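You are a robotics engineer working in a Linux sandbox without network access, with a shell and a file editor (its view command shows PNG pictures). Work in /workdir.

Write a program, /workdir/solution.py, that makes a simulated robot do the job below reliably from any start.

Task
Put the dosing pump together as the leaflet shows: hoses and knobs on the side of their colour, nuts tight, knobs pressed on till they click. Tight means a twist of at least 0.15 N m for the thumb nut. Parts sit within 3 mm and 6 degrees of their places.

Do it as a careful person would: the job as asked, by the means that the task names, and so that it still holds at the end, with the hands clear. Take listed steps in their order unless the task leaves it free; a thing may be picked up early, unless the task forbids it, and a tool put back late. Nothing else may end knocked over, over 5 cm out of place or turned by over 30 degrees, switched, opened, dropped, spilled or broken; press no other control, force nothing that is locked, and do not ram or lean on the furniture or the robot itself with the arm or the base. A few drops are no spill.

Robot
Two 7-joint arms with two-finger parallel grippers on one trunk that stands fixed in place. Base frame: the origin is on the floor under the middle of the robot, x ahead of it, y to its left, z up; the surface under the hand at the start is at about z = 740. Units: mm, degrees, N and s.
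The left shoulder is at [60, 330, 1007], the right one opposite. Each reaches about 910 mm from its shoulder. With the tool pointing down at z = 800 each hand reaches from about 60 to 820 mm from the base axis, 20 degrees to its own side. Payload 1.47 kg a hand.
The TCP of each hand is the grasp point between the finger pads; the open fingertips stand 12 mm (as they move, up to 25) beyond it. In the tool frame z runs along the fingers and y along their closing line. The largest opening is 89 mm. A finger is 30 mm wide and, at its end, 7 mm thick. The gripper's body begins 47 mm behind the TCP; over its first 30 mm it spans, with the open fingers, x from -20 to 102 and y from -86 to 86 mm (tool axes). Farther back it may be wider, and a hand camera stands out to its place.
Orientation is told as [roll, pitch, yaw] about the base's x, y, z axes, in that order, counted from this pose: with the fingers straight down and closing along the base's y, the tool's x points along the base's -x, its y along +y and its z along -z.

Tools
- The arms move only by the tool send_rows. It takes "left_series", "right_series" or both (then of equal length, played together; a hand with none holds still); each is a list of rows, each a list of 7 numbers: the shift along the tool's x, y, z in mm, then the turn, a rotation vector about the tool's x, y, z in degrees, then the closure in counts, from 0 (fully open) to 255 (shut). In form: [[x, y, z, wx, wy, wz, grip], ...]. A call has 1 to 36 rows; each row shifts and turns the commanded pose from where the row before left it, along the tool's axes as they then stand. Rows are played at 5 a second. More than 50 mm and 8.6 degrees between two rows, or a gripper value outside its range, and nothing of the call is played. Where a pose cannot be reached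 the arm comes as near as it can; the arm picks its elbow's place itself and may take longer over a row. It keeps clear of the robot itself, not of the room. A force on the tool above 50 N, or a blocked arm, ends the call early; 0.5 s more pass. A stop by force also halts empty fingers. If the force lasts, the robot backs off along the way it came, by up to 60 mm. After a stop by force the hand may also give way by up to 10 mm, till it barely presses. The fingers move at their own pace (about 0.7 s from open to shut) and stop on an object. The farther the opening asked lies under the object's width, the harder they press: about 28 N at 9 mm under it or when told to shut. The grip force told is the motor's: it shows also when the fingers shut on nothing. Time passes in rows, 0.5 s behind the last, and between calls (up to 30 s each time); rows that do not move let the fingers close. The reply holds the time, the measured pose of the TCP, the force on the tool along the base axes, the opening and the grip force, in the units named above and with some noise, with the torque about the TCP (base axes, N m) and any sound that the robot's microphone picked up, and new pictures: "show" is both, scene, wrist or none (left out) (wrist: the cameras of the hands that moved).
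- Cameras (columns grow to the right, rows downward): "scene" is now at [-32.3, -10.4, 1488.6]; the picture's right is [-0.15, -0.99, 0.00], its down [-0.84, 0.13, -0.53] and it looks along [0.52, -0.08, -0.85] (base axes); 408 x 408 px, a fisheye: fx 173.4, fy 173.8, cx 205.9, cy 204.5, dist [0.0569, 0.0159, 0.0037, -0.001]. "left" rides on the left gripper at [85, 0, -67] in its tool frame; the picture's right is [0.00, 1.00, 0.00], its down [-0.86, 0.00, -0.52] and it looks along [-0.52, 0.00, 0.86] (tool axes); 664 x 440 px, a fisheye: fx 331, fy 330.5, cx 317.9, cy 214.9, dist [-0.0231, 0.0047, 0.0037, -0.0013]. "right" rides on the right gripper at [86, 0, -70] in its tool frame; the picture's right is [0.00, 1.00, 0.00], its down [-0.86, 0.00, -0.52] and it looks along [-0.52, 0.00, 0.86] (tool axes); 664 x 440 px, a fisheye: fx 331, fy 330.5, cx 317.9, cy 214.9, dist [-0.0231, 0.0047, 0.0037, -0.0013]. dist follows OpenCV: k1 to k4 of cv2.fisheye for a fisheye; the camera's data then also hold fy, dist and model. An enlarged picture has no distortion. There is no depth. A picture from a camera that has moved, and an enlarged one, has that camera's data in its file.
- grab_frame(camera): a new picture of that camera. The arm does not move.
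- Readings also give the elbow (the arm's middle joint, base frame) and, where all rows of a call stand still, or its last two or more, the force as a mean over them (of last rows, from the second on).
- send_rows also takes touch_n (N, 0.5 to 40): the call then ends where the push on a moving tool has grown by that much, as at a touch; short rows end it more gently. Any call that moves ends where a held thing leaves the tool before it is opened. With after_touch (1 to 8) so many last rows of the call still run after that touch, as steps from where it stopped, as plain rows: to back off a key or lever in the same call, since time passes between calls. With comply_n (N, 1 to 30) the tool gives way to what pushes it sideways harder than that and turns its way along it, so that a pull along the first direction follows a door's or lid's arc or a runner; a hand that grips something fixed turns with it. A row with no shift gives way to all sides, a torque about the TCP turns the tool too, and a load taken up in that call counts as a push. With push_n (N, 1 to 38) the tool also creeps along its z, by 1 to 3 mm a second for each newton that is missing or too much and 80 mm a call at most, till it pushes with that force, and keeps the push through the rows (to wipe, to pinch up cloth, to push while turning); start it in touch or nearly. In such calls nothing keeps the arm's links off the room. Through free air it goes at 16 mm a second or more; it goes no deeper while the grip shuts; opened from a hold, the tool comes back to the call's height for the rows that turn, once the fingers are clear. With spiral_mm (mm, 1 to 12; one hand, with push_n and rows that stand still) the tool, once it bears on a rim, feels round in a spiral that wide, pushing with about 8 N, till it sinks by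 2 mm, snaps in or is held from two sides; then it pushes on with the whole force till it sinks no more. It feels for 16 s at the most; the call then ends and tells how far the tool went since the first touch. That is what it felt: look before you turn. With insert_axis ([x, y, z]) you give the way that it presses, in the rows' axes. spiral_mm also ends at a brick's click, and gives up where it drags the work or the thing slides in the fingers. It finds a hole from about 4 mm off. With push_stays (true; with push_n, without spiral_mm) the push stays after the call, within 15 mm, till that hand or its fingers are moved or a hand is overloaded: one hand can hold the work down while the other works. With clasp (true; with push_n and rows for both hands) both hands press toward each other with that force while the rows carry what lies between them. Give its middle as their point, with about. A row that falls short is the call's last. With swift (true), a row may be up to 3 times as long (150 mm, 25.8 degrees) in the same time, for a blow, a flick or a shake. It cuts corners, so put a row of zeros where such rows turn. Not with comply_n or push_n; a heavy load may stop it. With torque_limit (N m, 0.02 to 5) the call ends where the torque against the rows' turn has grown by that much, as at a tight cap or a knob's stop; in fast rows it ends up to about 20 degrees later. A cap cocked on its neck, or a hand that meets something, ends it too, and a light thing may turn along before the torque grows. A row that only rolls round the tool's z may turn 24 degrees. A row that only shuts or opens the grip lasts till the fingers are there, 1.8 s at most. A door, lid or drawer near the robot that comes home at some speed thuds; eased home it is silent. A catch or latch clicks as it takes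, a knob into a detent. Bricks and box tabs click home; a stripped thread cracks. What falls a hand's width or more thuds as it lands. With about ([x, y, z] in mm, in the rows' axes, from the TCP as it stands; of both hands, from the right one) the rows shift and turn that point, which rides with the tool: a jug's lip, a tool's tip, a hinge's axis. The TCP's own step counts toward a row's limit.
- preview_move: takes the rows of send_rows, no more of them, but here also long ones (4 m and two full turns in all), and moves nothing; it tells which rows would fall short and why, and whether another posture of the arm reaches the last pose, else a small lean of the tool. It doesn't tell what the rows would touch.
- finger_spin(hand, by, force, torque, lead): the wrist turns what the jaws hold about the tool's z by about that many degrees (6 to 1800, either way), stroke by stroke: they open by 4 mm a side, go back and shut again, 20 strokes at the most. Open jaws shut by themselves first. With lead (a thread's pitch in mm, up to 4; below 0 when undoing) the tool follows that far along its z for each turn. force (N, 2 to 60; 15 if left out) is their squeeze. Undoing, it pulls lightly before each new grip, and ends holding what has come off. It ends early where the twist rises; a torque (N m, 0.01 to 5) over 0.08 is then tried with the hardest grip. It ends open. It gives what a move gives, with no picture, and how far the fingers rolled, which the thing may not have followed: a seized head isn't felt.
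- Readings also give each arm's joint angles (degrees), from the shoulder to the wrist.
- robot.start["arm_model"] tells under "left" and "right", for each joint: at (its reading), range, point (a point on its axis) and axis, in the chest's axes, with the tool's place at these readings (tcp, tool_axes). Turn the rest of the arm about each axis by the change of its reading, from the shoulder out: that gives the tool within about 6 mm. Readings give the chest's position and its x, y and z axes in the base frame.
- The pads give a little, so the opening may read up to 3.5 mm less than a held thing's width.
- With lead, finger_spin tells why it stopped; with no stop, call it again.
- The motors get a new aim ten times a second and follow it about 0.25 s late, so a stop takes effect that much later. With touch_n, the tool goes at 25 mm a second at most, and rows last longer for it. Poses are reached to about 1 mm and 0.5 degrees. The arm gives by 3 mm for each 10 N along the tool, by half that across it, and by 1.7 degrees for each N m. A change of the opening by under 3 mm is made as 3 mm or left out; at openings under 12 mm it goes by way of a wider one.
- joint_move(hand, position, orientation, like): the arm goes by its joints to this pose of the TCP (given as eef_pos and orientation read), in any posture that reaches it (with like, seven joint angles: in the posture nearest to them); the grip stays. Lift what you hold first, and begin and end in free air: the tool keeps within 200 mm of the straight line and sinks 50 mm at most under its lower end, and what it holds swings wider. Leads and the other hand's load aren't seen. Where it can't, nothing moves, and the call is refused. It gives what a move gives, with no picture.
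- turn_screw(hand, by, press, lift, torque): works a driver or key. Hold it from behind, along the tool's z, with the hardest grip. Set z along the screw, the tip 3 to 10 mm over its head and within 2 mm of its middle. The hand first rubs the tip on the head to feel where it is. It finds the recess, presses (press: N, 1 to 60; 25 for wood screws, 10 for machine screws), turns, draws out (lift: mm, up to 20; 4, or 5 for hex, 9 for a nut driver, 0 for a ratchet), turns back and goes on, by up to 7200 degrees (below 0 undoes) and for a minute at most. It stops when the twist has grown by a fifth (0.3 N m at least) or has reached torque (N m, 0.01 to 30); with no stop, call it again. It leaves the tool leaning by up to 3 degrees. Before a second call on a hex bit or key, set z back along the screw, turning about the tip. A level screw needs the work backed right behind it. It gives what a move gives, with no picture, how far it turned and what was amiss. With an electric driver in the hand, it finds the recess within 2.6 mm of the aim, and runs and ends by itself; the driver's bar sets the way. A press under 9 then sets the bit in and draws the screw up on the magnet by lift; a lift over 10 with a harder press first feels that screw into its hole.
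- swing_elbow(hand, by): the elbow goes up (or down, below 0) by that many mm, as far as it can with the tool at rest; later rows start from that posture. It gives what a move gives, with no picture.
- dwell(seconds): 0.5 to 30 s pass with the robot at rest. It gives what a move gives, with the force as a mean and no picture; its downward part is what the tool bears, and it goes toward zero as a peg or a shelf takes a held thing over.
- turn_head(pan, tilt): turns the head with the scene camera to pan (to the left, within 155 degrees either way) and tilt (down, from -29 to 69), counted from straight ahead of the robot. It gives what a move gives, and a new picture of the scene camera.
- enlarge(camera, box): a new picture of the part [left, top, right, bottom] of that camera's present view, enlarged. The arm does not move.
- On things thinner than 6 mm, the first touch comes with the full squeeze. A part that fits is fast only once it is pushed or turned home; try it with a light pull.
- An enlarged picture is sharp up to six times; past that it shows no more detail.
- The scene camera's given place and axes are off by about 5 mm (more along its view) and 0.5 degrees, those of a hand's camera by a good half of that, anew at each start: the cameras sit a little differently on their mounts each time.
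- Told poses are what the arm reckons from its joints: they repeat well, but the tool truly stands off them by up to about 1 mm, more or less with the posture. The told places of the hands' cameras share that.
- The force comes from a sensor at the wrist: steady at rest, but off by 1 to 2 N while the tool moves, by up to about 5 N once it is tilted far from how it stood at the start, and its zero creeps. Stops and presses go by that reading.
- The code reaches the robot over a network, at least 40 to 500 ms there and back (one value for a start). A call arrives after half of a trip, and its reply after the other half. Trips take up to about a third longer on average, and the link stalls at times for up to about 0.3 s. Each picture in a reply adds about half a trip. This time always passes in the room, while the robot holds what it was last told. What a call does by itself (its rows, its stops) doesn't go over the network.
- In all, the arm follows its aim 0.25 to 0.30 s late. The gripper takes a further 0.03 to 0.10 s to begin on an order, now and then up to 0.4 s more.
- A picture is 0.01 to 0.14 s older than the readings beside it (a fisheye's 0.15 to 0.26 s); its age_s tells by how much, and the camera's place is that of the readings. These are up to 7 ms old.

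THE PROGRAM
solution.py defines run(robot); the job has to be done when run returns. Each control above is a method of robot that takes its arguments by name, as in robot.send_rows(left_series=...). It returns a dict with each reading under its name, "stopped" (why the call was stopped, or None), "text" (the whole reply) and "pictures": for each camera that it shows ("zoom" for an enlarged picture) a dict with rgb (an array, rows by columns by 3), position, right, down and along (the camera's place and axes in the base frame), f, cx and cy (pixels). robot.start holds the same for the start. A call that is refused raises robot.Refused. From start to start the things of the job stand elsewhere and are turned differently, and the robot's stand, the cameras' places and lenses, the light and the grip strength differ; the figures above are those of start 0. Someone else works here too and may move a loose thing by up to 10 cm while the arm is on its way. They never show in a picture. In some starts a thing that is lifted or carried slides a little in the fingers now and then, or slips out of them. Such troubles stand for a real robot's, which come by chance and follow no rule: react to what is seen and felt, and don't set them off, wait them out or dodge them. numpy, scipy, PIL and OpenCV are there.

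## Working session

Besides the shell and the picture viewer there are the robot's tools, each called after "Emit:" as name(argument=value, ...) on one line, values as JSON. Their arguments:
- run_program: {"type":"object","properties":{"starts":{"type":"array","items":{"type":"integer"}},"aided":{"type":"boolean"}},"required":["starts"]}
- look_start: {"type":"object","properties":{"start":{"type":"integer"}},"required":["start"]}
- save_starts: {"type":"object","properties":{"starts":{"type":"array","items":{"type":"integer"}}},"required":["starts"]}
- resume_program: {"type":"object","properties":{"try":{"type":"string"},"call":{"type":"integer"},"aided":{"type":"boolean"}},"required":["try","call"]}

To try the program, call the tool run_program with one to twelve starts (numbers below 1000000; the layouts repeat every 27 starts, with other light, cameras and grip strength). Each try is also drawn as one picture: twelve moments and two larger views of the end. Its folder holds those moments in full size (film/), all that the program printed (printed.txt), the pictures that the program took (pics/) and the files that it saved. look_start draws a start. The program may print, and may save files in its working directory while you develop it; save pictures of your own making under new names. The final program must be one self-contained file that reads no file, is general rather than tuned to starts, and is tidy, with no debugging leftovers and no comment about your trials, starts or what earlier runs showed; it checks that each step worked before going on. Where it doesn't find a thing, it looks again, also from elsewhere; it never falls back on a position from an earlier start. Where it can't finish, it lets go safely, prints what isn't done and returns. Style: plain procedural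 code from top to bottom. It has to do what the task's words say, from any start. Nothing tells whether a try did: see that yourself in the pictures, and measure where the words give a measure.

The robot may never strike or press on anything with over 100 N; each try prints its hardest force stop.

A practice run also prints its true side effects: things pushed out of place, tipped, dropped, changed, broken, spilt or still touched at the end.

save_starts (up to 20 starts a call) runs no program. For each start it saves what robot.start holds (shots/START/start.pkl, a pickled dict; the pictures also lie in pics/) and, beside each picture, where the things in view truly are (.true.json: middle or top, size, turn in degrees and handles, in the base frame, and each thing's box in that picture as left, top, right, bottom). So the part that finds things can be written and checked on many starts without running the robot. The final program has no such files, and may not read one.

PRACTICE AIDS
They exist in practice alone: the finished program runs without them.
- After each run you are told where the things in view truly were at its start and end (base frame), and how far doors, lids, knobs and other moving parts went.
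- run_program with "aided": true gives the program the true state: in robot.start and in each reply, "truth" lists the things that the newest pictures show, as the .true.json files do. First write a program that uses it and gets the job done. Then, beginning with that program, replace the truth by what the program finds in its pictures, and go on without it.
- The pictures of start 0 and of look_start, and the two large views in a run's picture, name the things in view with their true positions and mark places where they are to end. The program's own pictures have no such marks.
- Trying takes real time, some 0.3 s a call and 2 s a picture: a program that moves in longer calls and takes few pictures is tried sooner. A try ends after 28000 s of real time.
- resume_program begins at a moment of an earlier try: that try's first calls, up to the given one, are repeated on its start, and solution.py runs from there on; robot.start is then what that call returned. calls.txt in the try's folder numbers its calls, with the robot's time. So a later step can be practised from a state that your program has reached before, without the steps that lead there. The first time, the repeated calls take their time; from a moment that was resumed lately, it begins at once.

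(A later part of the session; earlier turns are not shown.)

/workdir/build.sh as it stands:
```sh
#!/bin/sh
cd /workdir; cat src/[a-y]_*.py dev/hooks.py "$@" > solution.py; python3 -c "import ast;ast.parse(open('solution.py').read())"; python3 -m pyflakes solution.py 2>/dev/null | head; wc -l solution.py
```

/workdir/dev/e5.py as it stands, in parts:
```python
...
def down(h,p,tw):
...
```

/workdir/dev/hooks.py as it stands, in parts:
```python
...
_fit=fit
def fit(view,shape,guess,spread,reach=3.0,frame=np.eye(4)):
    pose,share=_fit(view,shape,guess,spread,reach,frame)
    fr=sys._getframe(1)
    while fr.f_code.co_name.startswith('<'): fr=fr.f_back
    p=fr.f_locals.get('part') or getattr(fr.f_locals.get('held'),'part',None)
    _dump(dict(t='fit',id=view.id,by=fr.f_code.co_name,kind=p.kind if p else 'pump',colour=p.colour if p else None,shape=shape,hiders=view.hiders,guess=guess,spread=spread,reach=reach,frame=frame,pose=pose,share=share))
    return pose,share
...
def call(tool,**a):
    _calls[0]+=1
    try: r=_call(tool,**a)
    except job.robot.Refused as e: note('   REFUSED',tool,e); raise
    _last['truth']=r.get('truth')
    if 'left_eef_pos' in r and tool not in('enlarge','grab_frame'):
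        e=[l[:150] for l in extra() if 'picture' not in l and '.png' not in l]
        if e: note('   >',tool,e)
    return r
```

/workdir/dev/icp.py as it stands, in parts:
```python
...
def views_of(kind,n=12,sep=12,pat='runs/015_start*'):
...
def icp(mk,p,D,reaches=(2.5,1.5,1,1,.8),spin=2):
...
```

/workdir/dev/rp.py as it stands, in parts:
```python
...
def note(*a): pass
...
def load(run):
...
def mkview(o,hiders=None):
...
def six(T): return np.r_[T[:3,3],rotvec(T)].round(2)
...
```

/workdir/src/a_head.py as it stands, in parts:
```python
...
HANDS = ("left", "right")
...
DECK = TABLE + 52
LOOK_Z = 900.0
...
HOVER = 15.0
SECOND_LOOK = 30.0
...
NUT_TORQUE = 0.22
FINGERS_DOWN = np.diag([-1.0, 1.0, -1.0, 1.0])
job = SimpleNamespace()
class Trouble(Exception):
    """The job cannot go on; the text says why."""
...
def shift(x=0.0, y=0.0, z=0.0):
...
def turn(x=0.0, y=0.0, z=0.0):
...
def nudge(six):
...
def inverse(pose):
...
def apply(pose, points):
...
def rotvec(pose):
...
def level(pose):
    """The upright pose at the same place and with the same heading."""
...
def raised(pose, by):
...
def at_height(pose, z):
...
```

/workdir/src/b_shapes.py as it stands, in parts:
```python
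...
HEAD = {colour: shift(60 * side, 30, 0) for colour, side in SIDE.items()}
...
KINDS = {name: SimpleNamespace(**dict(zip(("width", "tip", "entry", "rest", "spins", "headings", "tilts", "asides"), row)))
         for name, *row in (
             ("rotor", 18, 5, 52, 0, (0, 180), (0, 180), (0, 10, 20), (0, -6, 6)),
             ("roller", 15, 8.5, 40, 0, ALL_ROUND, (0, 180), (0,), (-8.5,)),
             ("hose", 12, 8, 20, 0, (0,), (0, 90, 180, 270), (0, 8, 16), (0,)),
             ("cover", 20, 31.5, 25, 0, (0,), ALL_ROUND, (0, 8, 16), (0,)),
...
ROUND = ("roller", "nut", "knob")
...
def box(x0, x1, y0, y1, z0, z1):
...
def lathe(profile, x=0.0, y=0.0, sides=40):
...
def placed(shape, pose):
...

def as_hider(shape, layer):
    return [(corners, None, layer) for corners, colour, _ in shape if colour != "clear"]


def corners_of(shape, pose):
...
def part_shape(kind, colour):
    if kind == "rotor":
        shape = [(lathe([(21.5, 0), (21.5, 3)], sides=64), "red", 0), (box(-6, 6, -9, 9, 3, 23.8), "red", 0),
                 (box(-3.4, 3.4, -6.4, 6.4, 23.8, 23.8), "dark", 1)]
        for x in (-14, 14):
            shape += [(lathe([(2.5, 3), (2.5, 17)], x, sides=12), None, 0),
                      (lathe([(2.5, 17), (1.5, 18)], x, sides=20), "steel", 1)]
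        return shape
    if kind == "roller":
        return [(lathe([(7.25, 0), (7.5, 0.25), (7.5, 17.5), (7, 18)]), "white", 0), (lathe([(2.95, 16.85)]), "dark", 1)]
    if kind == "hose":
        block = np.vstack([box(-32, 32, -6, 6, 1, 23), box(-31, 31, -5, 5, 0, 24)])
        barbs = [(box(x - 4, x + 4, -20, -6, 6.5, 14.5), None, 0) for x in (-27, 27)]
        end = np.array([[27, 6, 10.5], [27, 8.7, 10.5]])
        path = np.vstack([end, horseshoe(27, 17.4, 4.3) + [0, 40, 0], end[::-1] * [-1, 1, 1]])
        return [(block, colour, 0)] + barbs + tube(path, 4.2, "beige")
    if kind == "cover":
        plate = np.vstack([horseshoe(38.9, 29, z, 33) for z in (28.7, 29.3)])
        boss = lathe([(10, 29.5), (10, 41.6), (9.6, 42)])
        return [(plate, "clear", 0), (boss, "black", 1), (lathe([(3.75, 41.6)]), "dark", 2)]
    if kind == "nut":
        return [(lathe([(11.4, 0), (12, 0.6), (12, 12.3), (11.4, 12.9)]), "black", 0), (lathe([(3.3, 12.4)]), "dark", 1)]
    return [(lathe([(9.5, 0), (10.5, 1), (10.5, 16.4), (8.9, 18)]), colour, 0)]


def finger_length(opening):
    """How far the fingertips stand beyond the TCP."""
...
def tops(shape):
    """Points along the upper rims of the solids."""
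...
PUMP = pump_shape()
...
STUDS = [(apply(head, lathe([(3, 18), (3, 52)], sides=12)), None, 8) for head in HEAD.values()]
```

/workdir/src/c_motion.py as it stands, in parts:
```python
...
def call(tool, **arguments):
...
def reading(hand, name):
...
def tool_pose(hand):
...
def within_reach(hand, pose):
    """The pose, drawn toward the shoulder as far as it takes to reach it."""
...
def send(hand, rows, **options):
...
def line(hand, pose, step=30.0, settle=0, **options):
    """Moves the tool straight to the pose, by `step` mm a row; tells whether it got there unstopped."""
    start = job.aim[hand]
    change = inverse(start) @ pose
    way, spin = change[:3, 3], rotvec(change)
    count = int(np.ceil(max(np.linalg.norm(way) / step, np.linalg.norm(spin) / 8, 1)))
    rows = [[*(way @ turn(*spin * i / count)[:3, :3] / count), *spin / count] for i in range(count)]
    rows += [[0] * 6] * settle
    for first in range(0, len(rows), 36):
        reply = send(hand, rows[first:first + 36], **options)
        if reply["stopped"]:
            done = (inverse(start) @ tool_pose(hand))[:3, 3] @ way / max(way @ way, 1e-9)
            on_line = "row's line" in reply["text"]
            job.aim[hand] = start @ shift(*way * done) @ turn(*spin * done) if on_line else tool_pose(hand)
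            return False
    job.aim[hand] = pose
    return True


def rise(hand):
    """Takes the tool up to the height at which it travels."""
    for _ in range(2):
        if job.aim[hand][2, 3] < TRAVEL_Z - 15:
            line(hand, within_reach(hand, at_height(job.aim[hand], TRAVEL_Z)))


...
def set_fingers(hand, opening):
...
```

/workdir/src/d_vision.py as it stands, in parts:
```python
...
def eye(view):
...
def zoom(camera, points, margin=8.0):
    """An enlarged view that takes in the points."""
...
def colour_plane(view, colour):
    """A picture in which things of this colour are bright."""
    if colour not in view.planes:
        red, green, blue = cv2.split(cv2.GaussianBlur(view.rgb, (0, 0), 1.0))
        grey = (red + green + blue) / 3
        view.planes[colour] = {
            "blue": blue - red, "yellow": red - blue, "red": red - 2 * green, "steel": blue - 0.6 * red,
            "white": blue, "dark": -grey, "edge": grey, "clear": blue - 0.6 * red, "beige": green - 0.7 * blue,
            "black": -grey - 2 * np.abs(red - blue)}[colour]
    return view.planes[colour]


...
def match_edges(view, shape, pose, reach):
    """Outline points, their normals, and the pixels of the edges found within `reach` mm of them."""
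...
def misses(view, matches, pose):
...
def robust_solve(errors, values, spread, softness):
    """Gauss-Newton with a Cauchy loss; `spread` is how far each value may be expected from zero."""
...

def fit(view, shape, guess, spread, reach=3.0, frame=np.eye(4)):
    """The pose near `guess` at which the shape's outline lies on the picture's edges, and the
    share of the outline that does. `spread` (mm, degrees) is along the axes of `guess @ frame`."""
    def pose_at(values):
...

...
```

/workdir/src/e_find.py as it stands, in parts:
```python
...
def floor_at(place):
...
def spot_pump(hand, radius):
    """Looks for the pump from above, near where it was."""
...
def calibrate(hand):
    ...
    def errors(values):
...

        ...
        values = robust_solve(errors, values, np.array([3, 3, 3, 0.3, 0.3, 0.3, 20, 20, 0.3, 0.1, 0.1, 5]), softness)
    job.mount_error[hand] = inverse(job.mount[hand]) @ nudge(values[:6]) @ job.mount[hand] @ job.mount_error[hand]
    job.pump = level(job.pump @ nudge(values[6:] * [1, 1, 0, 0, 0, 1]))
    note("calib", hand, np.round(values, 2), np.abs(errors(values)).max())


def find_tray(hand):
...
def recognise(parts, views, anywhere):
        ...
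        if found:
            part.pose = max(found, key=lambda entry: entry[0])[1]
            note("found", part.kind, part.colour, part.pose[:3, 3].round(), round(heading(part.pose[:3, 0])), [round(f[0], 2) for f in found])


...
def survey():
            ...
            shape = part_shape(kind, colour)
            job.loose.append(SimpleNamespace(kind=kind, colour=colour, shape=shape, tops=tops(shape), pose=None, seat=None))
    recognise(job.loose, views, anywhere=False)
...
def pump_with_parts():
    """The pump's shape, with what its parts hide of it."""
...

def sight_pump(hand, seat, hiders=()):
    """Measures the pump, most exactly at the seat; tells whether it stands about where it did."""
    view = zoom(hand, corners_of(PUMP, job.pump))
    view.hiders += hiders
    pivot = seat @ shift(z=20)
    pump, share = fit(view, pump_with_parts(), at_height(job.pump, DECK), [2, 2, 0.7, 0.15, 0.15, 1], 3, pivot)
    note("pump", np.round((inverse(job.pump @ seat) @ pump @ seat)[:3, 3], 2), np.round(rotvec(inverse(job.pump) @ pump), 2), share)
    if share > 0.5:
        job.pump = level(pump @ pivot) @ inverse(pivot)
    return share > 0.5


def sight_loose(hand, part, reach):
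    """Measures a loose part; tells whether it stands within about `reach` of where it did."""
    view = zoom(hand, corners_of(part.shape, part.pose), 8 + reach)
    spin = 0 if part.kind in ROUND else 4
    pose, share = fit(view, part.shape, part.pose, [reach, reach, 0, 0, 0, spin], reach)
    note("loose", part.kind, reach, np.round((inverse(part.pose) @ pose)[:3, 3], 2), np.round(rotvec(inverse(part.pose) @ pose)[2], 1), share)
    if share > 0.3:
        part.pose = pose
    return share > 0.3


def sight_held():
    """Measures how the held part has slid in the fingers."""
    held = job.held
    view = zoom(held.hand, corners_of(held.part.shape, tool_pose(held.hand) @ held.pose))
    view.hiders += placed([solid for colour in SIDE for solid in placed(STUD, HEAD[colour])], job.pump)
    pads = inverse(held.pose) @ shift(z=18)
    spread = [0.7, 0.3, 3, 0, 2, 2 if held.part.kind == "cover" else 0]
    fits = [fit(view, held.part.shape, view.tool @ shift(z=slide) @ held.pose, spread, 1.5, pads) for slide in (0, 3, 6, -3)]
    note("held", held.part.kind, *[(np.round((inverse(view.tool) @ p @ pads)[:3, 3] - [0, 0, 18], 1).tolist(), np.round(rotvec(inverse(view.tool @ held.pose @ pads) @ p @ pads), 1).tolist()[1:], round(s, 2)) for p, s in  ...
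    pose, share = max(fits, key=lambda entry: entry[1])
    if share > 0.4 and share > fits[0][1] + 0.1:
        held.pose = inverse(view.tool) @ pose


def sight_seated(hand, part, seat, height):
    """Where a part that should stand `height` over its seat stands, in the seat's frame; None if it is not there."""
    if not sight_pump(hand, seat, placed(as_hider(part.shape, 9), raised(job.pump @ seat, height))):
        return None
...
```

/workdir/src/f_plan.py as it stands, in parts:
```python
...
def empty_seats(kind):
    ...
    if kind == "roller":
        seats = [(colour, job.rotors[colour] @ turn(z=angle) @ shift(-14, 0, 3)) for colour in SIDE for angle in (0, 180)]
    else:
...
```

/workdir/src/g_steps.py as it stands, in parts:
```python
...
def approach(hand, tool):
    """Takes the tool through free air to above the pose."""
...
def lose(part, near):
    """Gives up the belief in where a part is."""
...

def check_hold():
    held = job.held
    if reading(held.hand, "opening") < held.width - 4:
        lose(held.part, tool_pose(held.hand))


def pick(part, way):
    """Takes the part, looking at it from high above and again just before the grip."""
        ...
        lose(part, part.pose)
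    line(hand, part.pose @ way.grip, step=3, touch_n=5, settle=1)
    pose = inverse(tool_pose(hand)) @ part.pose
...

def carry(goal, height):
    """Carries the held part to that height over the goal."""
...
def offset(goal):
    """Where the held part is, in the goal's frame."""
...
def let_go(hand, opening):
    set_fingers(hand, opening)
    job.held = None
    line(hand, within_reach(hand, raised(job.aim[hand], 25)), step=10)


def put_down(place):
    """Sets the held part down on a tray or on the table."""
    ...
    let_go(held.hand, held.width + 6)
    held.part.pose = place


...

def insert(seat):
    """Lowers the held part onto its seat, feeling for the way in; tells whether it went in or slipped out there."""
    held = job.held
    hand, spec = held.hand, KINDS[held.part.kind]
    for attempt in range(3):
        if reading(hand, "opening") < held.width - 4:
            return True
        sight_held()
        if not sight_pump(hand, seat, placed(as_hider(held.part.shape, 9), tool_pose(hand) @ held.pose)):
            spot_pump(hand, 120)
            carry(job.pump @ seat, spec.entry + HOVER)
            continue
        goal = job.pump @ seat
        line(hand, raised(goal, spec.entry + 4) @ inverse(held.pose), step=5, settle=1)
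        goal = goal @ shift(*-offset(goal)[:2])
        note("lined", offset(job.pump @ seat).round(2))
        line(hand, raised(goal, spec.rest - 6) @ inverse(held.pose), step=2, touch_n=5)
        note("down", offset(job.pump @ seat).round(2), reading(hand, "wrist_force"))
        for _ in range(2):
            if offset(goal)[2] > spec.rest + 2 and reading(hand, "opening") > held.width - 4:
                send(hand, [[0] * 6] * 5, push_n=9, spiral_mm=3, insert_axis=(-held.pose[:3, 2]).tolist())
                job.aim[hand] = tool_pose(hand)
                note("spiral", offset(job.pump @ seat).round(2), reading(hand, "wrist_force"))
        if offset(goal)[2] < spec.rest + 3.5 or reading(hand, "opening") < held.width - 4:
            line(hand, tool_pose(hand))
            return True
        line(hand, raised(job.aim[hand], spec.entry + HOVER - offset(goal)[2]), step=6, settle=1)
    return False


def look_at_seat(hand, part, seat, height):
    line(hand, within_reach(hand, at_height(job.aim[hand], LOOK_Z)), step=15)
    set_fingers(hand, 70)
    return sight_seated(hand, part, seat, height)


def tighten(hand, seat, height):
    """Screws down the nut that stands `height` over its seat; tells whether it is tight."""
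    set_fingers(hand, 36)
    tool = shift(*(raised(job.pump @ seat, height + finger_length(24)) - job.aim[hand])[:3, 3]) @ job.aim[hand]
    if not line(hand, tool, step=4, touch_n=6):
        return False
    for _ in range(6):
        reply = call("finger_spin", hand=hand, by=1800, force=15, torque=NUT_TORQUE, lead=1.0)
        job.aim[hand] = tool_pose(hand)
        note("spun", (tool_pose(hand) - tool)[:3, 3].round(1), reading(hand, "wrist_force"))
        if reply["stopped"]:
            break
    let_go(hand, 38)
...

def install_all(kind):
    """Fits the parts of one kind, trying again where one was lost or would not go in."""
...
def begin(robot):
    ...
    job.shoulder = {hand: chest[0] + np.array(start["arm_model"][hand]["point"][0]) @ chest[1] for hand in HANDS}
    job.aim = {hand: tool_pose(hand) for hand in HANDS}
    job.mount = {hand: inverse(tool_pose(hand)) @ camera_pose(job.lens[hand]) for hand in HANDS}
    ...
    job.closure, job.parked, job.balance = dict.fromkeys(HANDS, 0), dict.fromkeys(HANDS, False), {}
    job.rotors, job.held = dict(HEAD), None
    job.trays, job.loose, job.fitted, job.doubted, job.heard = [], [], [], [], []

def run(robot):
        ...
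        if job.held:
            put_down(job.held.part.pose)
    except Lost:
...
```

```bash
cd /workdir && python3 - <<'E'
s=open('src/d_vision.py').read()
a=s.index('def fit(view')
s=s[:a]+'''def fit(view, shape, guess, spread, reach=3.0, frame=np.eye(4), heights=(0,)):
    """The pose near `guess` at which the shape's outline lies on the picture's edges, and the share
    of the outline that does. `spread` (mm, degrees) is along the axes of `guess @ frame`. The search
    begins at each of the heights; a later one has to do clearly better than the first."""
    def pose_at(values):
        return guess @ frame @ nudge(values[:6]) @ inverse(frame)

    scale = view.lens["f"] / np.linalg.norm(guess[:3, 3] - view.told[:3, 3])
    best, to_beat = (guess, 0.0), 0.0
    for height in heights:
        # The seventh value lets blur and light make the thing look a little larger or smaller.
        values = np.array([0.0, 0, height, 0, 0, 0, 0])
        for part in (1, 0.6, 0.3, 0.15, 0):
            matches = match_edges(view, shape, pose_at(values), reach * part)
            noise = 0.1 * scale * np.sqrt(len(matches[0]) / 30 + 1)
            values = robust_solve(lambda v: (misses(view, matches, pose_at(v)) + v[6] * scale) / noise,
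                                  values, np.array([*spread, 0.12]), (0.6 + 4 * part) / noise)
        hits = np.abs(misses(view, matches, pose_at(values))) < max(1.2, 0.35 * scale)
        share = float(hits.sum() / max(len(hits), 30))
        if share > to_beat:
            best, to_beat = (pose_at(values), share), share + 0.15 * (height == heights[0])
    return best
'''
s=s.replace('"clear": blue - 0.6 * red','"clear": blue - CL * red')
open('src/d_vision.py','w').write(s)
E
cat > dev/r9.py <<'E'
exec(open('/workdir/dev/rp.py').read())
CL=float(sys.argv[1]); out=[]; LS=[]
for run in sorted(glob.glob('runs/015_start*')):
    V,F=load(run); last=None
    for f in F:
        if f['by']=='sight_loose': last=f
        if f['by']=='sight_held' and last is not None and f['kind']=='cover':
            o=f['v']; sh=part_shape(f['kind'],f['colour'])
            lv=mkview(last['v']); lp,ls=fit(lv,sh,last['pose'],[1.5,1.5,0,0,0,4],1.5); LS.append(round(ls,2))
            hold=inverse(raised(last['v']['tool'],-30))@lp; hold[1,3]=o['held'][2][1,3]; last=None
            v=mkview(o); v.hiders+=placed(STUDS,o['pump'])
            pads=level(inverse(hold)@shift(z=18))
            p,s=fit(v,sh[1:],v.tool@hold,[.5,.5,3,0,0,0],1.5,pads,(0,-3,-6,-9,3))
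            d=six(inverse(v.tool@hold@pads)@p@pads)
            r=[]
            for yaw in (0,4):
                q,s2=fit(v,sh,p@turn(z=yaw),[.2,.2,.2,0,.5,3],2,pads); e=six(inverse(p@pads)@q@pads); r.append(f"t{e[4]:.1f} y{e[5]:.1f} {s2:.2f}")
            out.append(f"{run[-2:]}#{f['id']} {d[0]:.1f},{d[1]:.1f},{d[2]:.1f} {s:.2f} : "+' ; '.join(r))
print(CL,LS); print('\n'.join(out))
E
python3 dev/r9.py 0.6 > /tmp/a.txt & python3 dev/r9.py 0.95 > /tmp/b.txt; wait; cat /tmp/a.txt /tmp/b.txt
```

```text
0.6 [0.93, 0.91, 0.59, 0.95, 0.98, 0.96, 0.95, 0.9, 0.92, 0.91, 0.96, 0.94, 0.96, 0.89]
56#263 0.1,1.1,-0.4 0.86 : t0.4 y2.1 0.43 ; t0.5 y2.3 0.42
56#288 0.2,-0.8,-0.3 0.81 : t1.5 y-3.5 0.23 ; t1.6 y-2.6 0.33
57#255 -0.7,-0.6,0.8 0.82 : t0.2 y-2.2 0.38 ; t0.2 y-2.3 0.37
57#281 0.5,0.3,-0.0 0.94 : t0.6 y1.1 0.41 ; t0.7 y1.1 0.42
61#310 0.3,-0.6,-0.6 0.82 : t0.2 y-2.4 0.63 ; t0.2 y-2.4 0.65
61#336 0.0,0.1,0.5 0.91 : t-0.1 y1.7 0.49 ; t-0.1 y1.9 0.52
62#268 0.1,0.4,-0.1 0.81 : t-0.5 y0.0 0.84 ; t-0.6 y0.2 0.83
62#293 -0.3,-1.1,-1.5 0.77 : t-0.1 y-0.6 0.68 ; t-0.1 y-0.6 0.68
66#294 0.0,0.1,-0.6 0.65 : t-0.0 y-0.3 0.53 ; t0.1 y-0.1 0.47
66#319 -0.1,0.3,-1.1 0.76 : t0.5 y-3.1 0.44 ; t0.4 y-2.9 0.44
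69#281 0.3,0.2,-0.2 0.84 : t0.4 y-0.4 0.39 ; t0.5 y-0.4 0.37
69#306 0.1,0.3,0.3 0.87 : t0.0 y0.2 0.66 ; t0.3 y0.7 0.11
79#271 -0.1,0.1,-0.6 0.75 : t0.7 y-1.5 0.50 ; t0.7 y-1.5 0.48
79#296 -0.3,0.3,-0.3 0.80 : t0.4 y-1.6 0.54 ; t0.4 y-1.4 0.54
0.95 [0.94, 0.87, 0.59, 0.95, 0.99, 0.95, 0.96, 0.92, 0.92, 0.97, 0.97, 0.94, 0.97, 0.96]
56#263 0.1,1.1,-0.4 0.86 : t0.2 y1.8 0.53 ; t0.3 y2.1 0.45
56#288 0.2,-0.8,-0.3 0.81 : t1.5 y-1.4 0.51 ; t1.4 y-1.3 0.46
57#255 -0.7,-0.6,0.8 0.82 : t1.3 y-0.8 0.48 ; t1.2 y-0.8 0.45
57#281 0.5,0.3,0.0 0.94 : t0.5 y0.5 0.41 ; t0.5 y0.6 0.40
61#310 0.3,-0.6,-0.6 0.82 : t0.3 y-2.4 0.72 ; t0.3 y-2.4 0.73
61#336 0.0,0.1,0.5 0.91 : t-0.0 y1.7 0.53 ; t-0.1 y1.8 0.53
62#268 0.1,0.4,-0.1 0.81 : t-0.5 y0.2 0.77 ; t-0.6 y0.3 0.78
62#293 -0.3,-1.1,-1.5 0.77 : t-0.1 y-0.2 0.68 ; t-0.1 y-0.2 0.69
66#294 0.0,0.1,-0.6 0.65 : t0.1 y-0.2 0.59 ; t0.1 y-0.2 0.55
66#319 -0.1,0.3,-1.1 0.75 : t0.6 y-3.3 0.56 ; t0.5 y-2.8 0.55
69#281 0.3,0.2,-0.2 0.84 : t0.6 y-0.5 0.48 ; t0.6 y-0.5 0.47
69#306 0.1,0.3,0.3 0.87 : t0.1 y0.5 0.61 ; t0.4 y1.0 0.45
79#271 -0.1,0.1,-0.6 0.75 : t0.3 y-1.7 0.51 ; t-0.3 y1.5 0.51
79#296 -0.3,0.3,-0.3 0.80 : t0.2 y-0.9 0.62 ; t0.1 y-0.7 0.62
```

```bash
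cd /workdir && cp -r src old2 && python3 - <<'E'
s=open('src/d_vision.py').read()
s=s.replace('"clear": blue - CL * red','"clear": blue - red')
open('src/d_vision.py','w').write(s)

s=open('src/b_shapes.py').read()
s=s.replace('''def as_hider(shape, layer):
    return [(corners, None, layer) for corners, colour, _ in shape if colour != "clear"]''','''def opaque(shape):
    return [solid for solid in shape if solid[1] != "clear"]


def as_hider(shape, layer):
    return [(corners, None, layer) for corners, _, _ in opaque(shape)]''')
open('src/b_shapes.py','w').write(s)

s=open('src/c_motion.py').read()
s=s.replace('''    start = job.aim[hand]
    change = inverse(start) @ pose
    way, spin''','''    start, goal = (end @ inverse(job.drift[hand]) for end in (job.aim[hand], pose))
    change = inverse(start) @ goal
    way, spin''')
s=s.replace('''            done = (inverse(start) @ tool_pose(hand))[:3, 3] @ way / max(way @ way, 1e-9)
            on_line = "row's line" in reply["text"]
            job.aim[hand] = start @ shift(*way * done) @ turn(*spin * done) if on_line else tool_pose(hand)
''','''            done = apply(inverse(start), reading(hand, "eef_pos")) @ way / max(way @ way, 1e-9)
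            on_line = start @ shift(*way * done) @ turn(*spin * done) @ job.drift[hand]
            job.aim[hand] = on_line if "row's line" in reply["text"] else tool_pose(hand)
''')
s=s.replace('''def rise(hand):''','''def take_bearings(hand):
    """Lets the next move start from where the fingertips are, rather than from where they were sent."""
    job.aim[hand] = shift(*apply(tool_pose(hand) - job.aim[hand], [0, 0, 30])) @ job.aim[hand]


def home_in(hand, pose, step):
    """Moves through free air to the pose, and then makes up for what the arm fell short."""
    line(hand, pose, step, settle=1)
    take_bearings(hand)
    line(hand, pose)


def rise(hand):''')
open('src/c_motion.py','w').write(s)

s=open('src/e_find.py').read()
a=s.index('def sight_pump')
s=s[:a]+'''def sight_pump(hand, seat, hiders=()):
    """Measures the pump, most exactly at the seat; tells whether it stands about where it did."""
    view = zoom(hand, corners_of(PUMP, job.pump))
    view.hiders += hiders
    pivot = seat @ shift(z=20)
    pump = at_height(job.pump, DECK)
    for reach in (2.5, 6, 2.5):
        pump, share = fit(view, pump_with_parts(), pump, [reach, reach, 0.7, 0.15, 0.15, reach / 2], reach, pivot)
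        note("pump", np.round((inverse(job.pump @ seat) @ pump @ seat)[:3, 3], 2), np.round(rotvec(inverse(job.pump) @ pump), 2), share)
        if share > 0.55:
            job.pump = level(pump @ pivot) @ inverse(pivot)
            return True
    return False


def sight_loose(hand, part, reach):
    """Measures a loose part; tells whether it stands within about `reach` of where it did."""
    view = zoom(hand, corners_of(part.shape, part.pose), 8 + reach)
    spin = 0 if part.kind in ROUND else 4
    pose, share = fit(view, part.shape, part.pose, [reach, reach, 0, 0, 0, spin], reach)
    note("loose", part.kind, reach, np.round((inverse(part.pose) @ pose)[:3, 3], 2), np.round(rotvec(inverse(part.pose) @ pose)[2], 1), share)
    if share > 0.42:
        part.pose = pose
    return share > 0.42


def sight_held():
    """Measures how the held part sits in the fingers; tells whether it was seen there."""
    held, shape = job.held, job.held.part.shape
    view = zoom(held.hand, corners_of(shape, tool_pose(held.hand) @ held.pose))
    view.hiders += placed(STUDS, job.pump)
    pads = level(inverse(held.pose) @ shift(z=18))
    pose, share = fit(view, opaque(shape), view.tool @ held.pose, [0.5, 0.5, 3, 0, 0.7, 0], 1.5, pads, (0, -3, -6, -9, 3))
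    if held.part.kind == "cover":
        pose, _ = fit(view, shape, pose, [0.2, 0.2, 0.2, 0, 0.5, 3], 2.5, pads)
    note("held", held.part.kind, np.round((inverse(view.tool @ held.pose @ pads) @ pose @ pads)[:3, 3], 1), np.round(rotvec(inverse(view.tool @ held.pose @ pads) @ pose @ pads), 1)[1:], share)
    if share > 0.4:
        held.pose = inverse(view.tool) @ pose
    return share > 0.4


def sight_seated(hand, part, seat, height):
    """Where a part that should stand `height` over its seat stands, in the seat's frame; None if it is not there."""
    goal = job.pump @ seat
    view = zoom(hand, corners_of(part.shape, raised(goal, height)), 12)
    view.hiders += placed(STUDS, job.pump)
    if part.kind == "hose":
        view.hiders += placed([(box(-34.4, 34.4, -8.4, 8.4, 0, 5.7), None, 0)], goal)
        view.hiders += [solid for other in job.fitted if other.kind == "roller" for solid in placed(as_hider(other.shape, 0), job.pump @ other.seat)]
    spread = [0.4, 0.4, 1.5, 0, 0, 2 if part.kind in ("rotor", "hose") else 0]
    pose, share = fit(view, opaque(part.shape), raised(goal, height), spread, 1.5, heights=(0, 4, 8))
    note("seated", part.kind, height, np.round((inverse(goal) @ pose)[:3, 3], 1), np.round(rotvec(inverse(goal) @ pose), 1)[2], share)
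    return inverse(goal) @ pose if share > 0.25 else None
'''
s=s.replace("tops=tops(shape), pose=None, seat=None)","tops=tops(shape), pose=None, home=None, seat=None)")
s=s.replace('''            part.pose = max(found, key=lambda entry: entry[0])[1]
''','''            part.pose = max(found, key=lambda entry: entry[0])[1]
            part.home = part.home if part.pose[2, 3] == DECK else part.pose
''')
s=s.replace('''    job.mount_error[hand] = inverse(job.mount[hand]) @ nudge(values[:6]) @ job.mount[hand] @ job.mount_error[hand]
    job.pump = level(job.pump @ nudge(values[6:] * [1, 1, 0, 0, 0, 1]))
    note("calib", hand, np.round(values, 2), np.abs(errors(values)).max())''','''    note("calib", hand, np.round(values, 2), np.abs(errors(values)).max())
    job.mount_error[hand] = inverse(job.mount[hand]) @ nudge(values[:6]) @ job.mount[hand] @ job.mount_error[hand]
    job.pump = level(job.pump @ nudge(values[6:] * [1, 1, 0, 0, 0, 1]))''')
open('src/e_find.py','w').write(s)

s=open('src/f_plan.py').read()
s=s.replace("job.rotors[colour] @ turn(z=angle)","HEAD[colour] @ turn(z=angle)")
open('src/f_plan.py','w').write(s)

s=open('src/g_steps.py').read()
s=s.replace('''def check_hold():
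    held = job.held
    if reading(held.hand, "opening") < held.width - 4:
        lose(held.part, tool_pose(held.hand))
''','''def holding():
    return reading(job.held.hand, "opening") > job.held.width - 4


def check_hold():
    if not holding():
        lose(job.held.part, tool_pose(job.held.hand))
''')
a=s.index('    line(hand, part.pose @ way.grip, step=3, touch_n=5, settle=1)'); b=s.index('def carry')
s=s[:a]+'''    take_bearings(hand)
    line(hand, part.pose @ way.grip, step=3, touch_n=5, settle=1)
    miss = (inverse(tool_pose(hand)) @ part.pose @ way.grip)[:3, 3]
    if np.linalg.norm(miss) > 3:
        note("blocked", miss.round(1))
        lose(part, part.pose)
    set_fingers(hand, 0)
    note("grip", reading(hand, "opening"), reading(hand, "gripper_force"), reading(hand, "wrist_force"), miss.round(1))
    job.held = SimpleNamespace(hand=hand, part=part, width=way.width, pose=shift(miss[0], 0, miss[2]) @ inverse(way.grip))
    if abs(reading(hand, "opening") - way.width) > 2.5 or not sight_held():
        let_go(hand, max(way.opening, reading(hand, "opening") + 6))
        lose(part, part.pose)
    line(hand, within_reach(hand, raised(job.aim[hand], SECOND_LOOK + (25 if floor_at(part.pose) == DECK else 0))), step=12)
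    check_hold()


'''+s[b:]
s=s.replace('''    line(hand, within_reach(hand, raised(job.aim[hand], 25)), step=10)
''','''    line(hand, within_reach(hand, raised(job.aim[hand], 25)), step=10)
    take_bearings(hand)
''')
s=s.replace("    held.part.pose = place\n","    held.part.pose = held.part.home = place\n")
a=s.index('def insert(seat)'); b=s.index('def install_all')
s=s[:a]+'''def insert(seat):
    """Lowers the held part onto its seat, feeling for the way in; tells whether it went in or slipped out there."""
    held = job.held
    hand, spec = held.hand, KINDS[held.part.kind]
    for _ in range(3):
        carry(job.pump @ seat, spec.entry + HOVER)
        if not holding():
            return True
        sight_held()
        if not sight_pump(hand, seat, placed(as_hider(held.part.shape, 9), tool_pose(hand) @ held.pose)):
            spot_pump(hand, 120)
            continue
        goal = job.pump @ seat
        home_in(hand, raised(goal, spec.entry + 4) @ inverse(held.pose), step=5)
        note("lined", offset(goal).round(2))
        line(hand, raised(goal, spec.rest - 6) @ inverse(held.pose), step=2, touch_n=5)
        note("down", offset(goal).round(2), reading(hand, "wrist_force"))
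        for _ in range(2):
            x, y, z = offset(goal)
            if holding() and z > spec.rest + 2 and np.hypot(x, y) < 3:
                send(hand, [[0] * 6] * 5, push_n=9, spiral_mm=3, insert_axis=(-held.pose[:3, 2]).tolist())
                take_bearings(hand)
                note("spiral", offset(goal).round(2), reading(hand, "wrist_force"))
        x, y, z = offset(goal)
        if not holding() or z < spec.rest + 2.5 and np.hypot(x, y) < 5:
            line(hand, tool_pose(hand))
            return True
        line(hand, raised(job.aim[hand], spec.entry + HOVER - z), step=6)
    return False


def look_at_seat(hand, part, seat, height):
    """Backs off and measures the pump, and the part that should stand `height` over its seat."""
    line(hand, within_reach(hand, at_height(job.aim[hand], LOOK_Z)), step=15)
    set_fingers(hand, 70)
    stand = inverse(job.pump) @ job.aim[hand]
    for _ in range(2):
        if sight_pump(hand, seat, placed(as_hider(part.shape, 9), raised(job.pump @ seat, height))):
            break
        spot_pump(hand, 120)
        approach(hand, job.pump @ stand)
        line(hand, within_reach(hand, job.pump @ stand), settle=2)
    return sight_seated(hand, part, seat, height)


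def over_seat(hand, seat, height, tips):
    """The tool, turned as it is now, with this point of it at that height over the seat."""
    return shift(*raised(job.pump @ seat, height)[:3, 3] - apply(job.aim[hand], tips)) @ job.aim[hand]


def tighten(hand, part, seat, height):
    """Screws down the nut that stands `height` over its seat; tells whether it is tight and down."""
    for attempt in range(3):
        set_fingers(hand, 36)
        tool = over_seat(hand, seat, height, [0, 0, finger_length(24)])
        home_in(hand, raised(tool, 18), step=10)
        twist = ""
        if line(hand, tool, step=4, touch_n=6):
            if attempt and height > 1.5:
                call("finger_spin", hand=hand, by=-180, force=30, lead=-1.0)
            for _ in range(6):
                twist = twist or call("finger_spin", hand=hand, by=1800, force=15, torque=NUT_TORQUE, lead=1.0)["stopped"] or ""
                note("spun", (tool_pose(hand) - tool)[:3, 3].round(1), reading(hand, "wrist_force"))
            job.aim[hand] = tool_pose(hand)
        let_go(hand, 38)
        pose = look_at_seat(hand, part, seat, 0)
        if pose is None:
            lose(part, job.pump @ seat)
        height = max(pose[2, 3], 0)
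        if height < 1.5 and "rose to the torque" in twist:
            return True
    return False


def press_home(hand, seat):
    """Presses on the knob with the shut fingers; tells whether it clicked."""
    set_fingers(hand, 0)
    leans = job.aim[hand][2, 2] > -np.cos(np.radians(5))
    tool = over_seat(hand, seat, 18, [-9 if leans else 0, 0, finger_length(0)])
    line(hand, raised(tool, 12), step=10)
    for force in (26, 32, 38):
        line(hand, raised(tool, -30), step=2, touch_n=force)
        note("pressed", (tool_pose(hand) - tool)[:3, 3].round(1), reading(hand, "wrist_force"))
        line(hand, raised(tool, 12), step=8)
        if any("snap" in sound or "click" in sound for sound in job.heard):
            return True
    return False


def install(move):
    """Takes a part to its seat and makes it fast there."""
    part, seat, hand, spec = move.part, move.seat, move.way.hand, KINDS[move.part.kind]
    note("== install", part.kind, move.side, hand, part.pose[:3, 3].round(), move.way.spin, np.round(rotvec(move.way.grip @ FINGERS_DOWN)), move.way.opening, move.cost)
    pick(part, move.way)
    job.heard.clear()
    if not insert(seat):
        put_down(part.home)
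        return
    let_go(hand, move.way.width + 8)
    pose = look_at_seat(hand, part, seat, spec.rest)
    if pose is None:
        lose(part, job.pump @ seat)
    part.pose = job.pump @ seat @ pose
    if pose[2, 3] > spec.rest + 3.3:
        return
    if part.kind == "nut" and not tighten(hand, part, seat, spec.rest):
        raise Trouble("a nut did not get tight")
    if part.kind == "knob" and not press_home(hand, seat):
        raise Trouble("a knob did not click")
    part.seat = seat
    job.loose = [other for other in job.loose if other is not part]
    job.fitted.append(part)


'''+s[b:]
s=s.replace("    job.aim = {hand: tool_pose(hand) for hand in HANDS}","    job.drift = {hand: np.eye(4) for hand in HANDS}\n    job.aim = {hand: tool_pose(hand) for hand in HANDS}")
s=s.replace("    job.rotors, job.held = dict(HEAD), None\n","    job.held = None\n")
s=s.replace("put_down(job.held.part.pose)","put_down(job.held.part.home)")
s=s.replace('''            for _ in range(6):
                twist = twist or call("finger_spin", hand=hand, by=1800, force=15, torque=NUT_TORQUE, lead=1.0)["stopped"] or ""
                note("spun", (tool_pose(hand) - tool)[:3, 3].round(1), reading(hand, "wrist_force"))
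''','''            for _ in range(6):
                twist = call("finger_spin", hand=hand, by=1800, force=15, torque=NUT_TORQUE, lead=1.0)["stopped"] or ""
                note("spun", (tool_pose(hand) - tool)[:3, 3].round(1), reading(hand, "wrist_force"))
                if twist:
                    break
''')
open('src/g_steps.py','w').write(s)

s=open('dev/hooks.py').read()
s=s.replace("def fit(view,shape,guess,spread,reach=3.0,frame=np.eye(4)):\n    pose,share=_fit(view,shape,guess,spread,reach,frame)","def fit(view,shape,guess,spread,reach=3.0,frame=np.eye(4),heights=(0,)):\n    pose,share=_fit(view,shape,guess,spread,reach,frame,heights)")
s=s.replace("frame=frame,pose=pose","frame=frame,heights=heights,pose=pose")
s=s.replace("if e: note('   >',tool,e)","e=[l for l in e if 'changed by as much as was asked' not in l]\n        if e: note('   >',tool,e)")
open('dev/hooks.py','w').write(s)
E
cat > dev/r10.py <<'E'
# refit logged views with the present fit(), by caller
exec(open('/workdir/dev/rp.py').read())
from collections import defaultdict
R=defaultdict(list); T=defaultdict(list)
for run in sorted(glob.glob(sys.argv[2]))[int(sys.argv[1])::2]:
    V,F=load(run); ids=set()
    for f in F:
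        o=f['v']; by=f['by']
        if f['id'] in ids or by=='sight_held': continue
        ids.add(f['id']); v=mkview(o,f['hiders']); t=time.time()
        if by=='sight_seated':
            if f['kind']!='hose': continue
            sh=part_shape('hose',f['colour']); v=mkview(o); v.hiders+=placed(STUDS,o['pump'])+placed([(box(-34.4, 34.4, -8.4, 8.4, 0, 5.7), None, 0)], f['guess'])
            v.hiders+=[s for k,c,seat in o['fitted'] if k=='roller' for s in placed(as_hider(part_shape(k,c),0),o['pump']@seat)]
            p,s=fit(v,sh,f['guess'],[.4,.4,1.5,0,0,2],1.5,heights=(0,4,8)); print(run[-2:],f['id'],six(inverse(f['guess'])@p),round(s,2)); continue
        sh=f['shape'] if f['kind']=='pump' or by=='sight_pump' else part_shape(f['kind'],f['colour'])
        p,s=fit(v,sh,f['guess'],f['spread'],f['reach'],f['frame'])
        k=(by,f['kind'] if by=='sight_loose' else '',f['reach']); T[k].append(time.time()-t)
        R[k].append([s,f['share'],np.linalg.norm((inverse(f['pose']@f['frame'])@p@f['frame'])[:3,3])])
for k in sorted(R):
    A=np.array(R[k]); print(k,len(A),'share',np.sort(A[:,0])[:4].round(2),np.median(A[:,0]).round(2),'old',np.sort(A[:,1])[:3].round(2),'moved',np.median(A[:,2]).round(2),A[:,2].max().round(2),'t',np.mean(T[k]).round(2))
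E
python3 dev/r10.py 0 'runs/015_start*' > /tmp/a.txt & python3 dev/r10.py 1 'runs/015_start*' > /tmp/b.txt; wait; cat /tmp/a.txt /tmp/b.txt; ./build.sh
```

```text
55 255 [-1.29  0.1  -2.01  0.    0.    0.41] 0.43
55 280 [-0.49 -0.41 -0.71  0.    0.    1.08] 0.43
55 436 [ 0.08 -0.45  7.29  0.    0.   -2.25] 0.49
57 215 [-0.44  0.19 -0.99  0.    0.    0.54] 0.35
57 241 [ 0.63  0.07 -0.32  0.    0.    0.83] 0.74
62 228 [-0.69 -0.27 -0.44  0.    0.   -0.17] 0.77
62 254 [ 0.29  0.23 -0.95  0.    0.   -1.12] 0.45
69 216 [-0.72  0.41 -2.05  0.    0.    0.46] 0.36
69 242 [1.23 1.67 5.62 0.   0.   2.11] 0.52
69 267 [-0.65 -0.17 -0.05  0.    0.    0.16] 0.7
('calibrate', '', 8) 32 share [0.75 0.76 0.76 0.77] 0.87 old [0.75 0.76 0.76] moved 0.04 0.25 t 0.22
('sight_loose', 'cover', 1.5) 6 share [0.59 0.92 0.93 0.95] 0.94 old [0.58 0.73 0.85] moved 0.11 0.21 t 0.03
('sight_loose', 'cover', 5) 6 share [0.91 0.91 0.93 0.93] 0.93 old [0.73 0.73 0.79] moved 0.16 0.38 t 0.04
('sight_loose', 'hose', 1.5) 19 share [0.17 0.25 0.27 0.29] 0.35 old [0.28 0.46 0.48] moved 0.98 3.14 t 0.08
('sight_loose', 'hose', 5) 19 share [0.16 0.22 0.24 0.27] 0.47 old [0.33 0.44 0.55] moved 1.84 6.57 t 0.09
('sight_loose', 'knob', 1.5) 6 share [0.77 0.77 0.78 0.78] 0.78 old [0.76 0.77 0.78] moved 0.3 0.46 t 0.02
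('sight_loose', 'knob', 5) 6 share [0.75 0.76 0.77 0.79] 0.78 old [0.76 0.76 0.79] moved 0.15 0.19 t 0.02
('sight_loose', 'nut', 1.5) 7 share [0.11 0.78 0.84 0.84] 0.84 old [0.02 0.71 0.81] moved 0.03 0.81 t 0.02
('sight_loose', 'nut', 5) 7 share [0.65 0.67 0.69 0.69] 0.69 old [0.68 0.69 0.72] moved 0.07 0.08 t 0.03
('sight_loose', 'roller', 1.5) 17 share [0.92 0.93 0.93 0.93] 0.97 old [0.91 0.92 0.92] moved 0.12 0.14 t 0.03
('sight_loose', 'roller', 5) 17 share [0.92 0.92 0.93 0.94] 0.96 old [0.91 0.92 0.93] moved 0.06 0.07 t 0.02
('sight_loose', 'rotor', 1.5) 8 share [0.88 0.88 0.89 0.94] 0.95 old [0.88 0.88 0.89] moved 0.02 0.03 t 0.04
('sight_loose', 'rotor', 5) 8 share [0.86 0.92 0.93 0.93] 0.93 old [0.86 0.9  0.92] moved 0.0 0.01 t 0.05
('sight_pump', '', 3) 139 share [0.67 0.72 0.73 0.74] 0.86 old [0.68 0.72 0.72] moved 0.07 0.34 t 0.3
('spot_pump', '', 6) 9 share [0.78 0.79 0.84 0.88] 0.9 old [0.78 0.78 0.86] moved 0.43 0.62 t 0.2
56 224 [ 0.38 -0.18 -0.44  0.    0.    0.04] 0.66
56 249 [-0.32  0.17 -0.3   0.    0.    0.68] 0.24
61 271 [-0.84  0.06 -1.67  0.    0.    0.44] 0.51
61 296 [ 0.78 -0.31 -0.33  0.    0.    0.06] 0.52
66 255 [-0.26  0.43 -0.09  0.    0.   -0.09] 0.67
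66 280 [ 0.07 -0.29 -0.34  0.    0.   -0.01] 0.71
79 231 [ 0.26 -0.99 -2.13  0.    0.    0.2 ] 0.37
79 257 [-0.7   0.1  -0.55  0.    0.    0.47] 0.66
('calibrate', '', 8) 32 share [0.43 0.76 0.76 0.76] 0.87 old [0.75 0.76 0.77] moved 0.09 1.7 t 0.21
('sight_loose', 'cover', 1.5) 8 share [0.86 0.92 0.94 0.95] 0.95 old [0.72 0.75 0.79] moved 0.13 0.18 t 0.03
('sight_loose', 'cover', 5) 8 share [0.88 0.9  0.9  0.91] 0.92 old [0.69 0.7  0.78] moved 0.17 0.26 t 0.04
('sight_loose', 'hose', 1.5) 8 share [0.93 0.94 0.95 0.95] 0.96 old [0.53 0.8  0.86] moved 0.92 1.05 t 0.08
('sight_loose', 'hose', 5) 8 share [0.96 0.97 0.98 0.98] 0.98 old [0.53 0.88 0.88] moved 0.71 0.93 t 0.09
('sight_loose', 'knob', 1.5) 8 share [0.78 0.78 0.8  0.8 ] 0.8 old [0.76 0.78 0.78] moved 0.41 0.52 t 0.02
('sight_loose', 'knob', 5) 8 share [0.8  0.81 0.82 0.83] 0.83 old [0.78 0.81 0.81] moved 0.16 0.2 t 0.02
('sight_loose', 'nut', 1.5) 8 share [0.86 0.89 0.89 0.89] 0.9 old [0.77 0.77 0.79] moved 0.07 0.13 t 0.03
('sight_loose', 'nut', 5) 8 share [0.68 0.76 0.76 0.77] 0.78 old [0.7  0.76 0.76] moved 0.06 0.08 t 0.03
('sight_loose', 'roller', 1.5) 17 share [0.98 0.98 0.99 0.99] 1.0 old [0.98 0.98 0.99] moved 0.13 0.14 t 0.03
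('sight_loose', 'roller', 5) 17 share [0.98 0.98 0.99 0.99] 0.99 old [0.98 0.99 0.99] moved 0.06 0.07 t 0.03
('sight_loose', 'rotor', 1.5) 10 share [0.1  0.27 0.88 0.91] 0.93 old [0.09 0.26 0.88] moved 0.02 0.66 t 0.04
('sight_loose', 'rotor', 5) 10 share [0.92 0.92 0.93 0.94] 0.94 old [0.92 0.92 0.93] moved 0.0 0.01 t 0.04
('sight_pump', '', 3) 131 share [0.66 0.71 0.71 0.72] 0.82 old [0.69 0.7  0.7 ] moved 0.12 0.4 t 0.3
('spot_pump', '', 6) 12 share [0.77 0.78 0.81 0.85] 0.87 old [0.79 0.8  0.84] moved 0.27 0.52 t 0.2
1290 solution.py
```

```bash
cd /workdir && cat > dev/prof5.py <<'E'
exec(open('/workdir/dev/icp.py').read())
def mk(p,c):
    r,y0,y1,z,x=p
    sh=part_shape('hose',c)
    return [sh[0]]+sh[3:]+[(box(s*x-3.6,s*x+3.6,-y0+1,-6,z-3.6,z+3.6),None,0) for s in (-1,1)]+[(apply(shift(s*x,0,z)@turn(x=90),lathe([(r,y0),(r,y1)],sides=16)),c,0) for s in (-1,1)]
D=views_of('hose',10)
icp(mk,[3.2,15.5,19,10.5,27],D,(1.5,1,.8))
E
python3 dev/prof5.py; cat > dev/r11.py <<'E'
exec(open('/workdir/dev/rp.py').read())
for run in sorted(glob.glob('runs/015_start*')):
    V,F=load(run); ids=set()
    for f in F:
        o=f['v']
        if f['id'] in ids or f['by']!='sight_seated' or f['kind']!='hose': continue
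        ids.add(f['id']); sh=part_shape('hose',f['colour']); v=mkview(o); v.hiders+=placed([(box(-34.4, 34.4, -8.4, 8.4, 0, 5.7), None, 0)], f['guess'])
        sh=[(c,None if k=='beige' else k,l) for c,k,l in sh]
        p,s=fit(v,sh,f['guess'],[.4,.4,1.5,0,0,2],1.5,heights=(0,4,8)); print(run[-2:],f['id'],six(inverse(f['guess'])@p),round(s,2),len(match_edges(v,sh,p,1)[0]))
E
python3 dev/r11.py
```

```text
0.94 0.91 0.91 0.94 0.93 0.96 0.93 0.96 0.94 0.96 
 [2.95, 14.82, 18.06, 10.45, 27.03] 0.11
0.98 0.94 0.96 0.97 0.98 0.98 0.97 0.98 0.99 0.98 
 [2.97, 14.66, 18.01, 10.48, 27.03] 0.074
0.98 0.94 0.97 0.97 0.99 0.98 0.99 0.98 1.0 0.98 
 [2.98, 14.61, 18.0, 10.5, 27.03] 0.067
55 255 [-0.19  0.24 -0.3   0.    0.   -0.18] 0.2 26
55 280 [-0.07 -1.5   1.95  0.    0.   -0.05] 0.71 62
55 436 [ 0.05 -0.15 -0.31  0.    0.    1.01] 0.87 26
56 224 [ 0.1  -0.18 -0.88  0.    0.   -0.  ] 0.83 25
56 249 [ 0.05  0.27 -0.45  0.    0.   -0.04] 0.87 26
57 215 [ 0.07  0.34 -0.62  0.    0.   -0.24] 0.87 26
57 241 [0.03 0.14 0.35 0.   0.   0.73] 0.87 26
61 271 [ 0.05 -0.08 -0.58  0.    0.   -0.1 ] 0.87 26
61 296 [ 0.11 -0.07  0.59  0.    0.    0.01] 0.8 24
62 228 [-0.05 -0.14  0.43  0.    0.   -0.01] 0.87 26
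62 254 [-0.07  0.15 -0.76  0.    0.   -0.32] 0.87 26
66 255 [-0.05  0.36 -0.62  0.    0.    0.36] 0.87 26
66 280 [ 0.06 -0.08 -0.55  0.    0.    0.42] 0.83 25
69 216 [ 0.14  0.18 -0.77  0.    0.   -0.51] 0.77 23
69 242 [-0.19  1.79  2.92  0.    0.    2.29] 0.94 70
69 267 [-0.05 -0.02  0.52  0.    0.    0.1 ] 0.87 26
79 231 [ 0.27  0.09 -0.21  0.    0.    0.12] 0.99 79
79 257 [-0.05  0.13  0.08  0.    0.    0.16] 0.8 24
```

```bash
cd /workdir && python3 - <<'E'
s=open('src/b_shapes.py').read()
s=s.replace('''        barbs = [(box(x - 4, x + 4, -20, -6, 6.5, 14.5), None, 0) for x in (-27, 27)]
''','''        barb = [(lathe([(3, 6), (3, 14)], sides=12), None, 0), (lathe([(1.5, 12), (3, 14.6), (3, 18)], sides=16), colour, 0)]
        barbs = placed(barb, shift(-27, 0, 10.5) @ turn(x=90)) + placed(barb, shift(27, 0, 10.5) @ turn(x=90))
''')
open('src/b_shapes.py','w').write(s)
E
python3 dev/r11.py; python3 dev/r4.py 1 hose
```

```text
55 255 [ 0.43  0.02  0.15  0.    0.   -0.08] 0.79 56
55 280 [ 0.34 -0.03  0.01  0.    0.    0.55] 0.82 57
55 436 [-0.31 -0.84 -0.68  0.    0.   -0.4 ] 0.64 57
56 224 [ 0.42 -0.16 -0.37  0.    0.    0.06] 0.93 55
56 249 [ 0.13  0.36 -0.24  0.    0.    0.17] 0.96 57
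57 215 [ 0.38  0.52 -0.17  0.    0.    0.13] 0.95 57
57 241 [ 0.43  0.22 -0.11  0.    0.    0.64] 1.0 59
61 271 [ 0.33 -0.09 -0.14  0.    0.   -0.13] 0.95 58
61 296 [ 0.45 -0.06 -0.01  0.    0.    0.01] 1.0 55
62 228 [-0.5  -0.18 -0.15  0.    0.   -0.1 ] 0.96 57
62 254 [-0.31  0.27 -0.38  0.    0.   -0.58] 0.96 55
66 255 [-0.49  0.58  0.02  0.    0.   -0.11] 0.97 58
66 280 [ 0.22 -0.22 -0.32  0.    0.    0.12] 0.98 54
69 216 [ 0.44  0.45 -0.04  0.    0.    0.01] 1.0 53
69 242 [0.44 1.84 3.24 0.   0.   2.35] 0.75 99
69 267 [-0.36  0.07  0.23  0.    0.    0.25] 0.98 57
79 231 [0.27 0.17 0.17 0.   0.   0.1 ] 0.96 115
79 257 [-0.3   0.29 -0.17  0.    0.    0.49] 0.96 55
hose 56#213 -0.1,0.6,-0.0 t-0.1 0.76/0.58 | 56#239 -0.3,-1.2,0.9 t-0.1 0.79/0.00 | 61#261 -0.1,-0.2,4.8 t-0.4 0.81/0.64 | 61#286 1.7,0.7,0.3 t0.1 0.79/0.16 | 66#245 0.2,-0.2,1.7 t0.3 0.75/0.49 | 66#270 0.2,-0.1,0.5 t0.1 0.82/0.00 | 79#221 -0.7,-0.1,0.2 t-0.1 0.92/0.00 | 79#246 -0.2,-0.2,0.6 t-0.0 0.76/0.19
```

```bash
cd /workdir && python3 - <<'E'
s=open('src/b_shapes.py').read()
s=s.replace('''def as_hider(shape, layer):''','''def crisp(shape):
    """The shape without the outlines that are too faint on the pump."""
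    return [(corners, None if colour == "beige" else colour, layer) for corners, colour, layer in opaque(shape)]


def as_hider(shape, layer):''')
open('src/b_shapes.py','w').write(s)
s=open('src/e_find.py').read()
s=s.replace('''        view.hiders += [solid for other in job.fitted if other.kind == "roller" for solid in placed(as_hider(other.shape, 0), job.pump @ other.seat)]
''','')
s=s.replace("pose, share = fit(view, opaque(part.shape), raised(goal, height), spread","pose, share = fit(view, crisp(part.shape), raised(goal, height), spread")
s=s.replace('''    pose, share = fit(view, part.shape, part.pose, [reach, reach, 0, 0, 0, spin], reach)
''','''    perched = 2.0 * (floor_at(part.pose) == DECK)
    pose, share = fit(view, part.shape, part.pose, [reach, reach, perched, perched, perched, spin], reach)
''')
s=s.replace("return inverse(goal) @ pose if share > 0.25 else None","return inverse(goal) @ pose if share > 0.3 else None")
open('src/e_find.py','w').write(s)
s=open('src/g_steps.py').read()
s=s.replace("if pose[2, 3] > spec.rest + 3.3:",'if pose[2, 3] > spec.rest + (4 if part.kind == "roller" else 2.3):')
open('src/g_steps.py','w').write(s)
E
./build.sh
```

```text
1296 solution.py
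```

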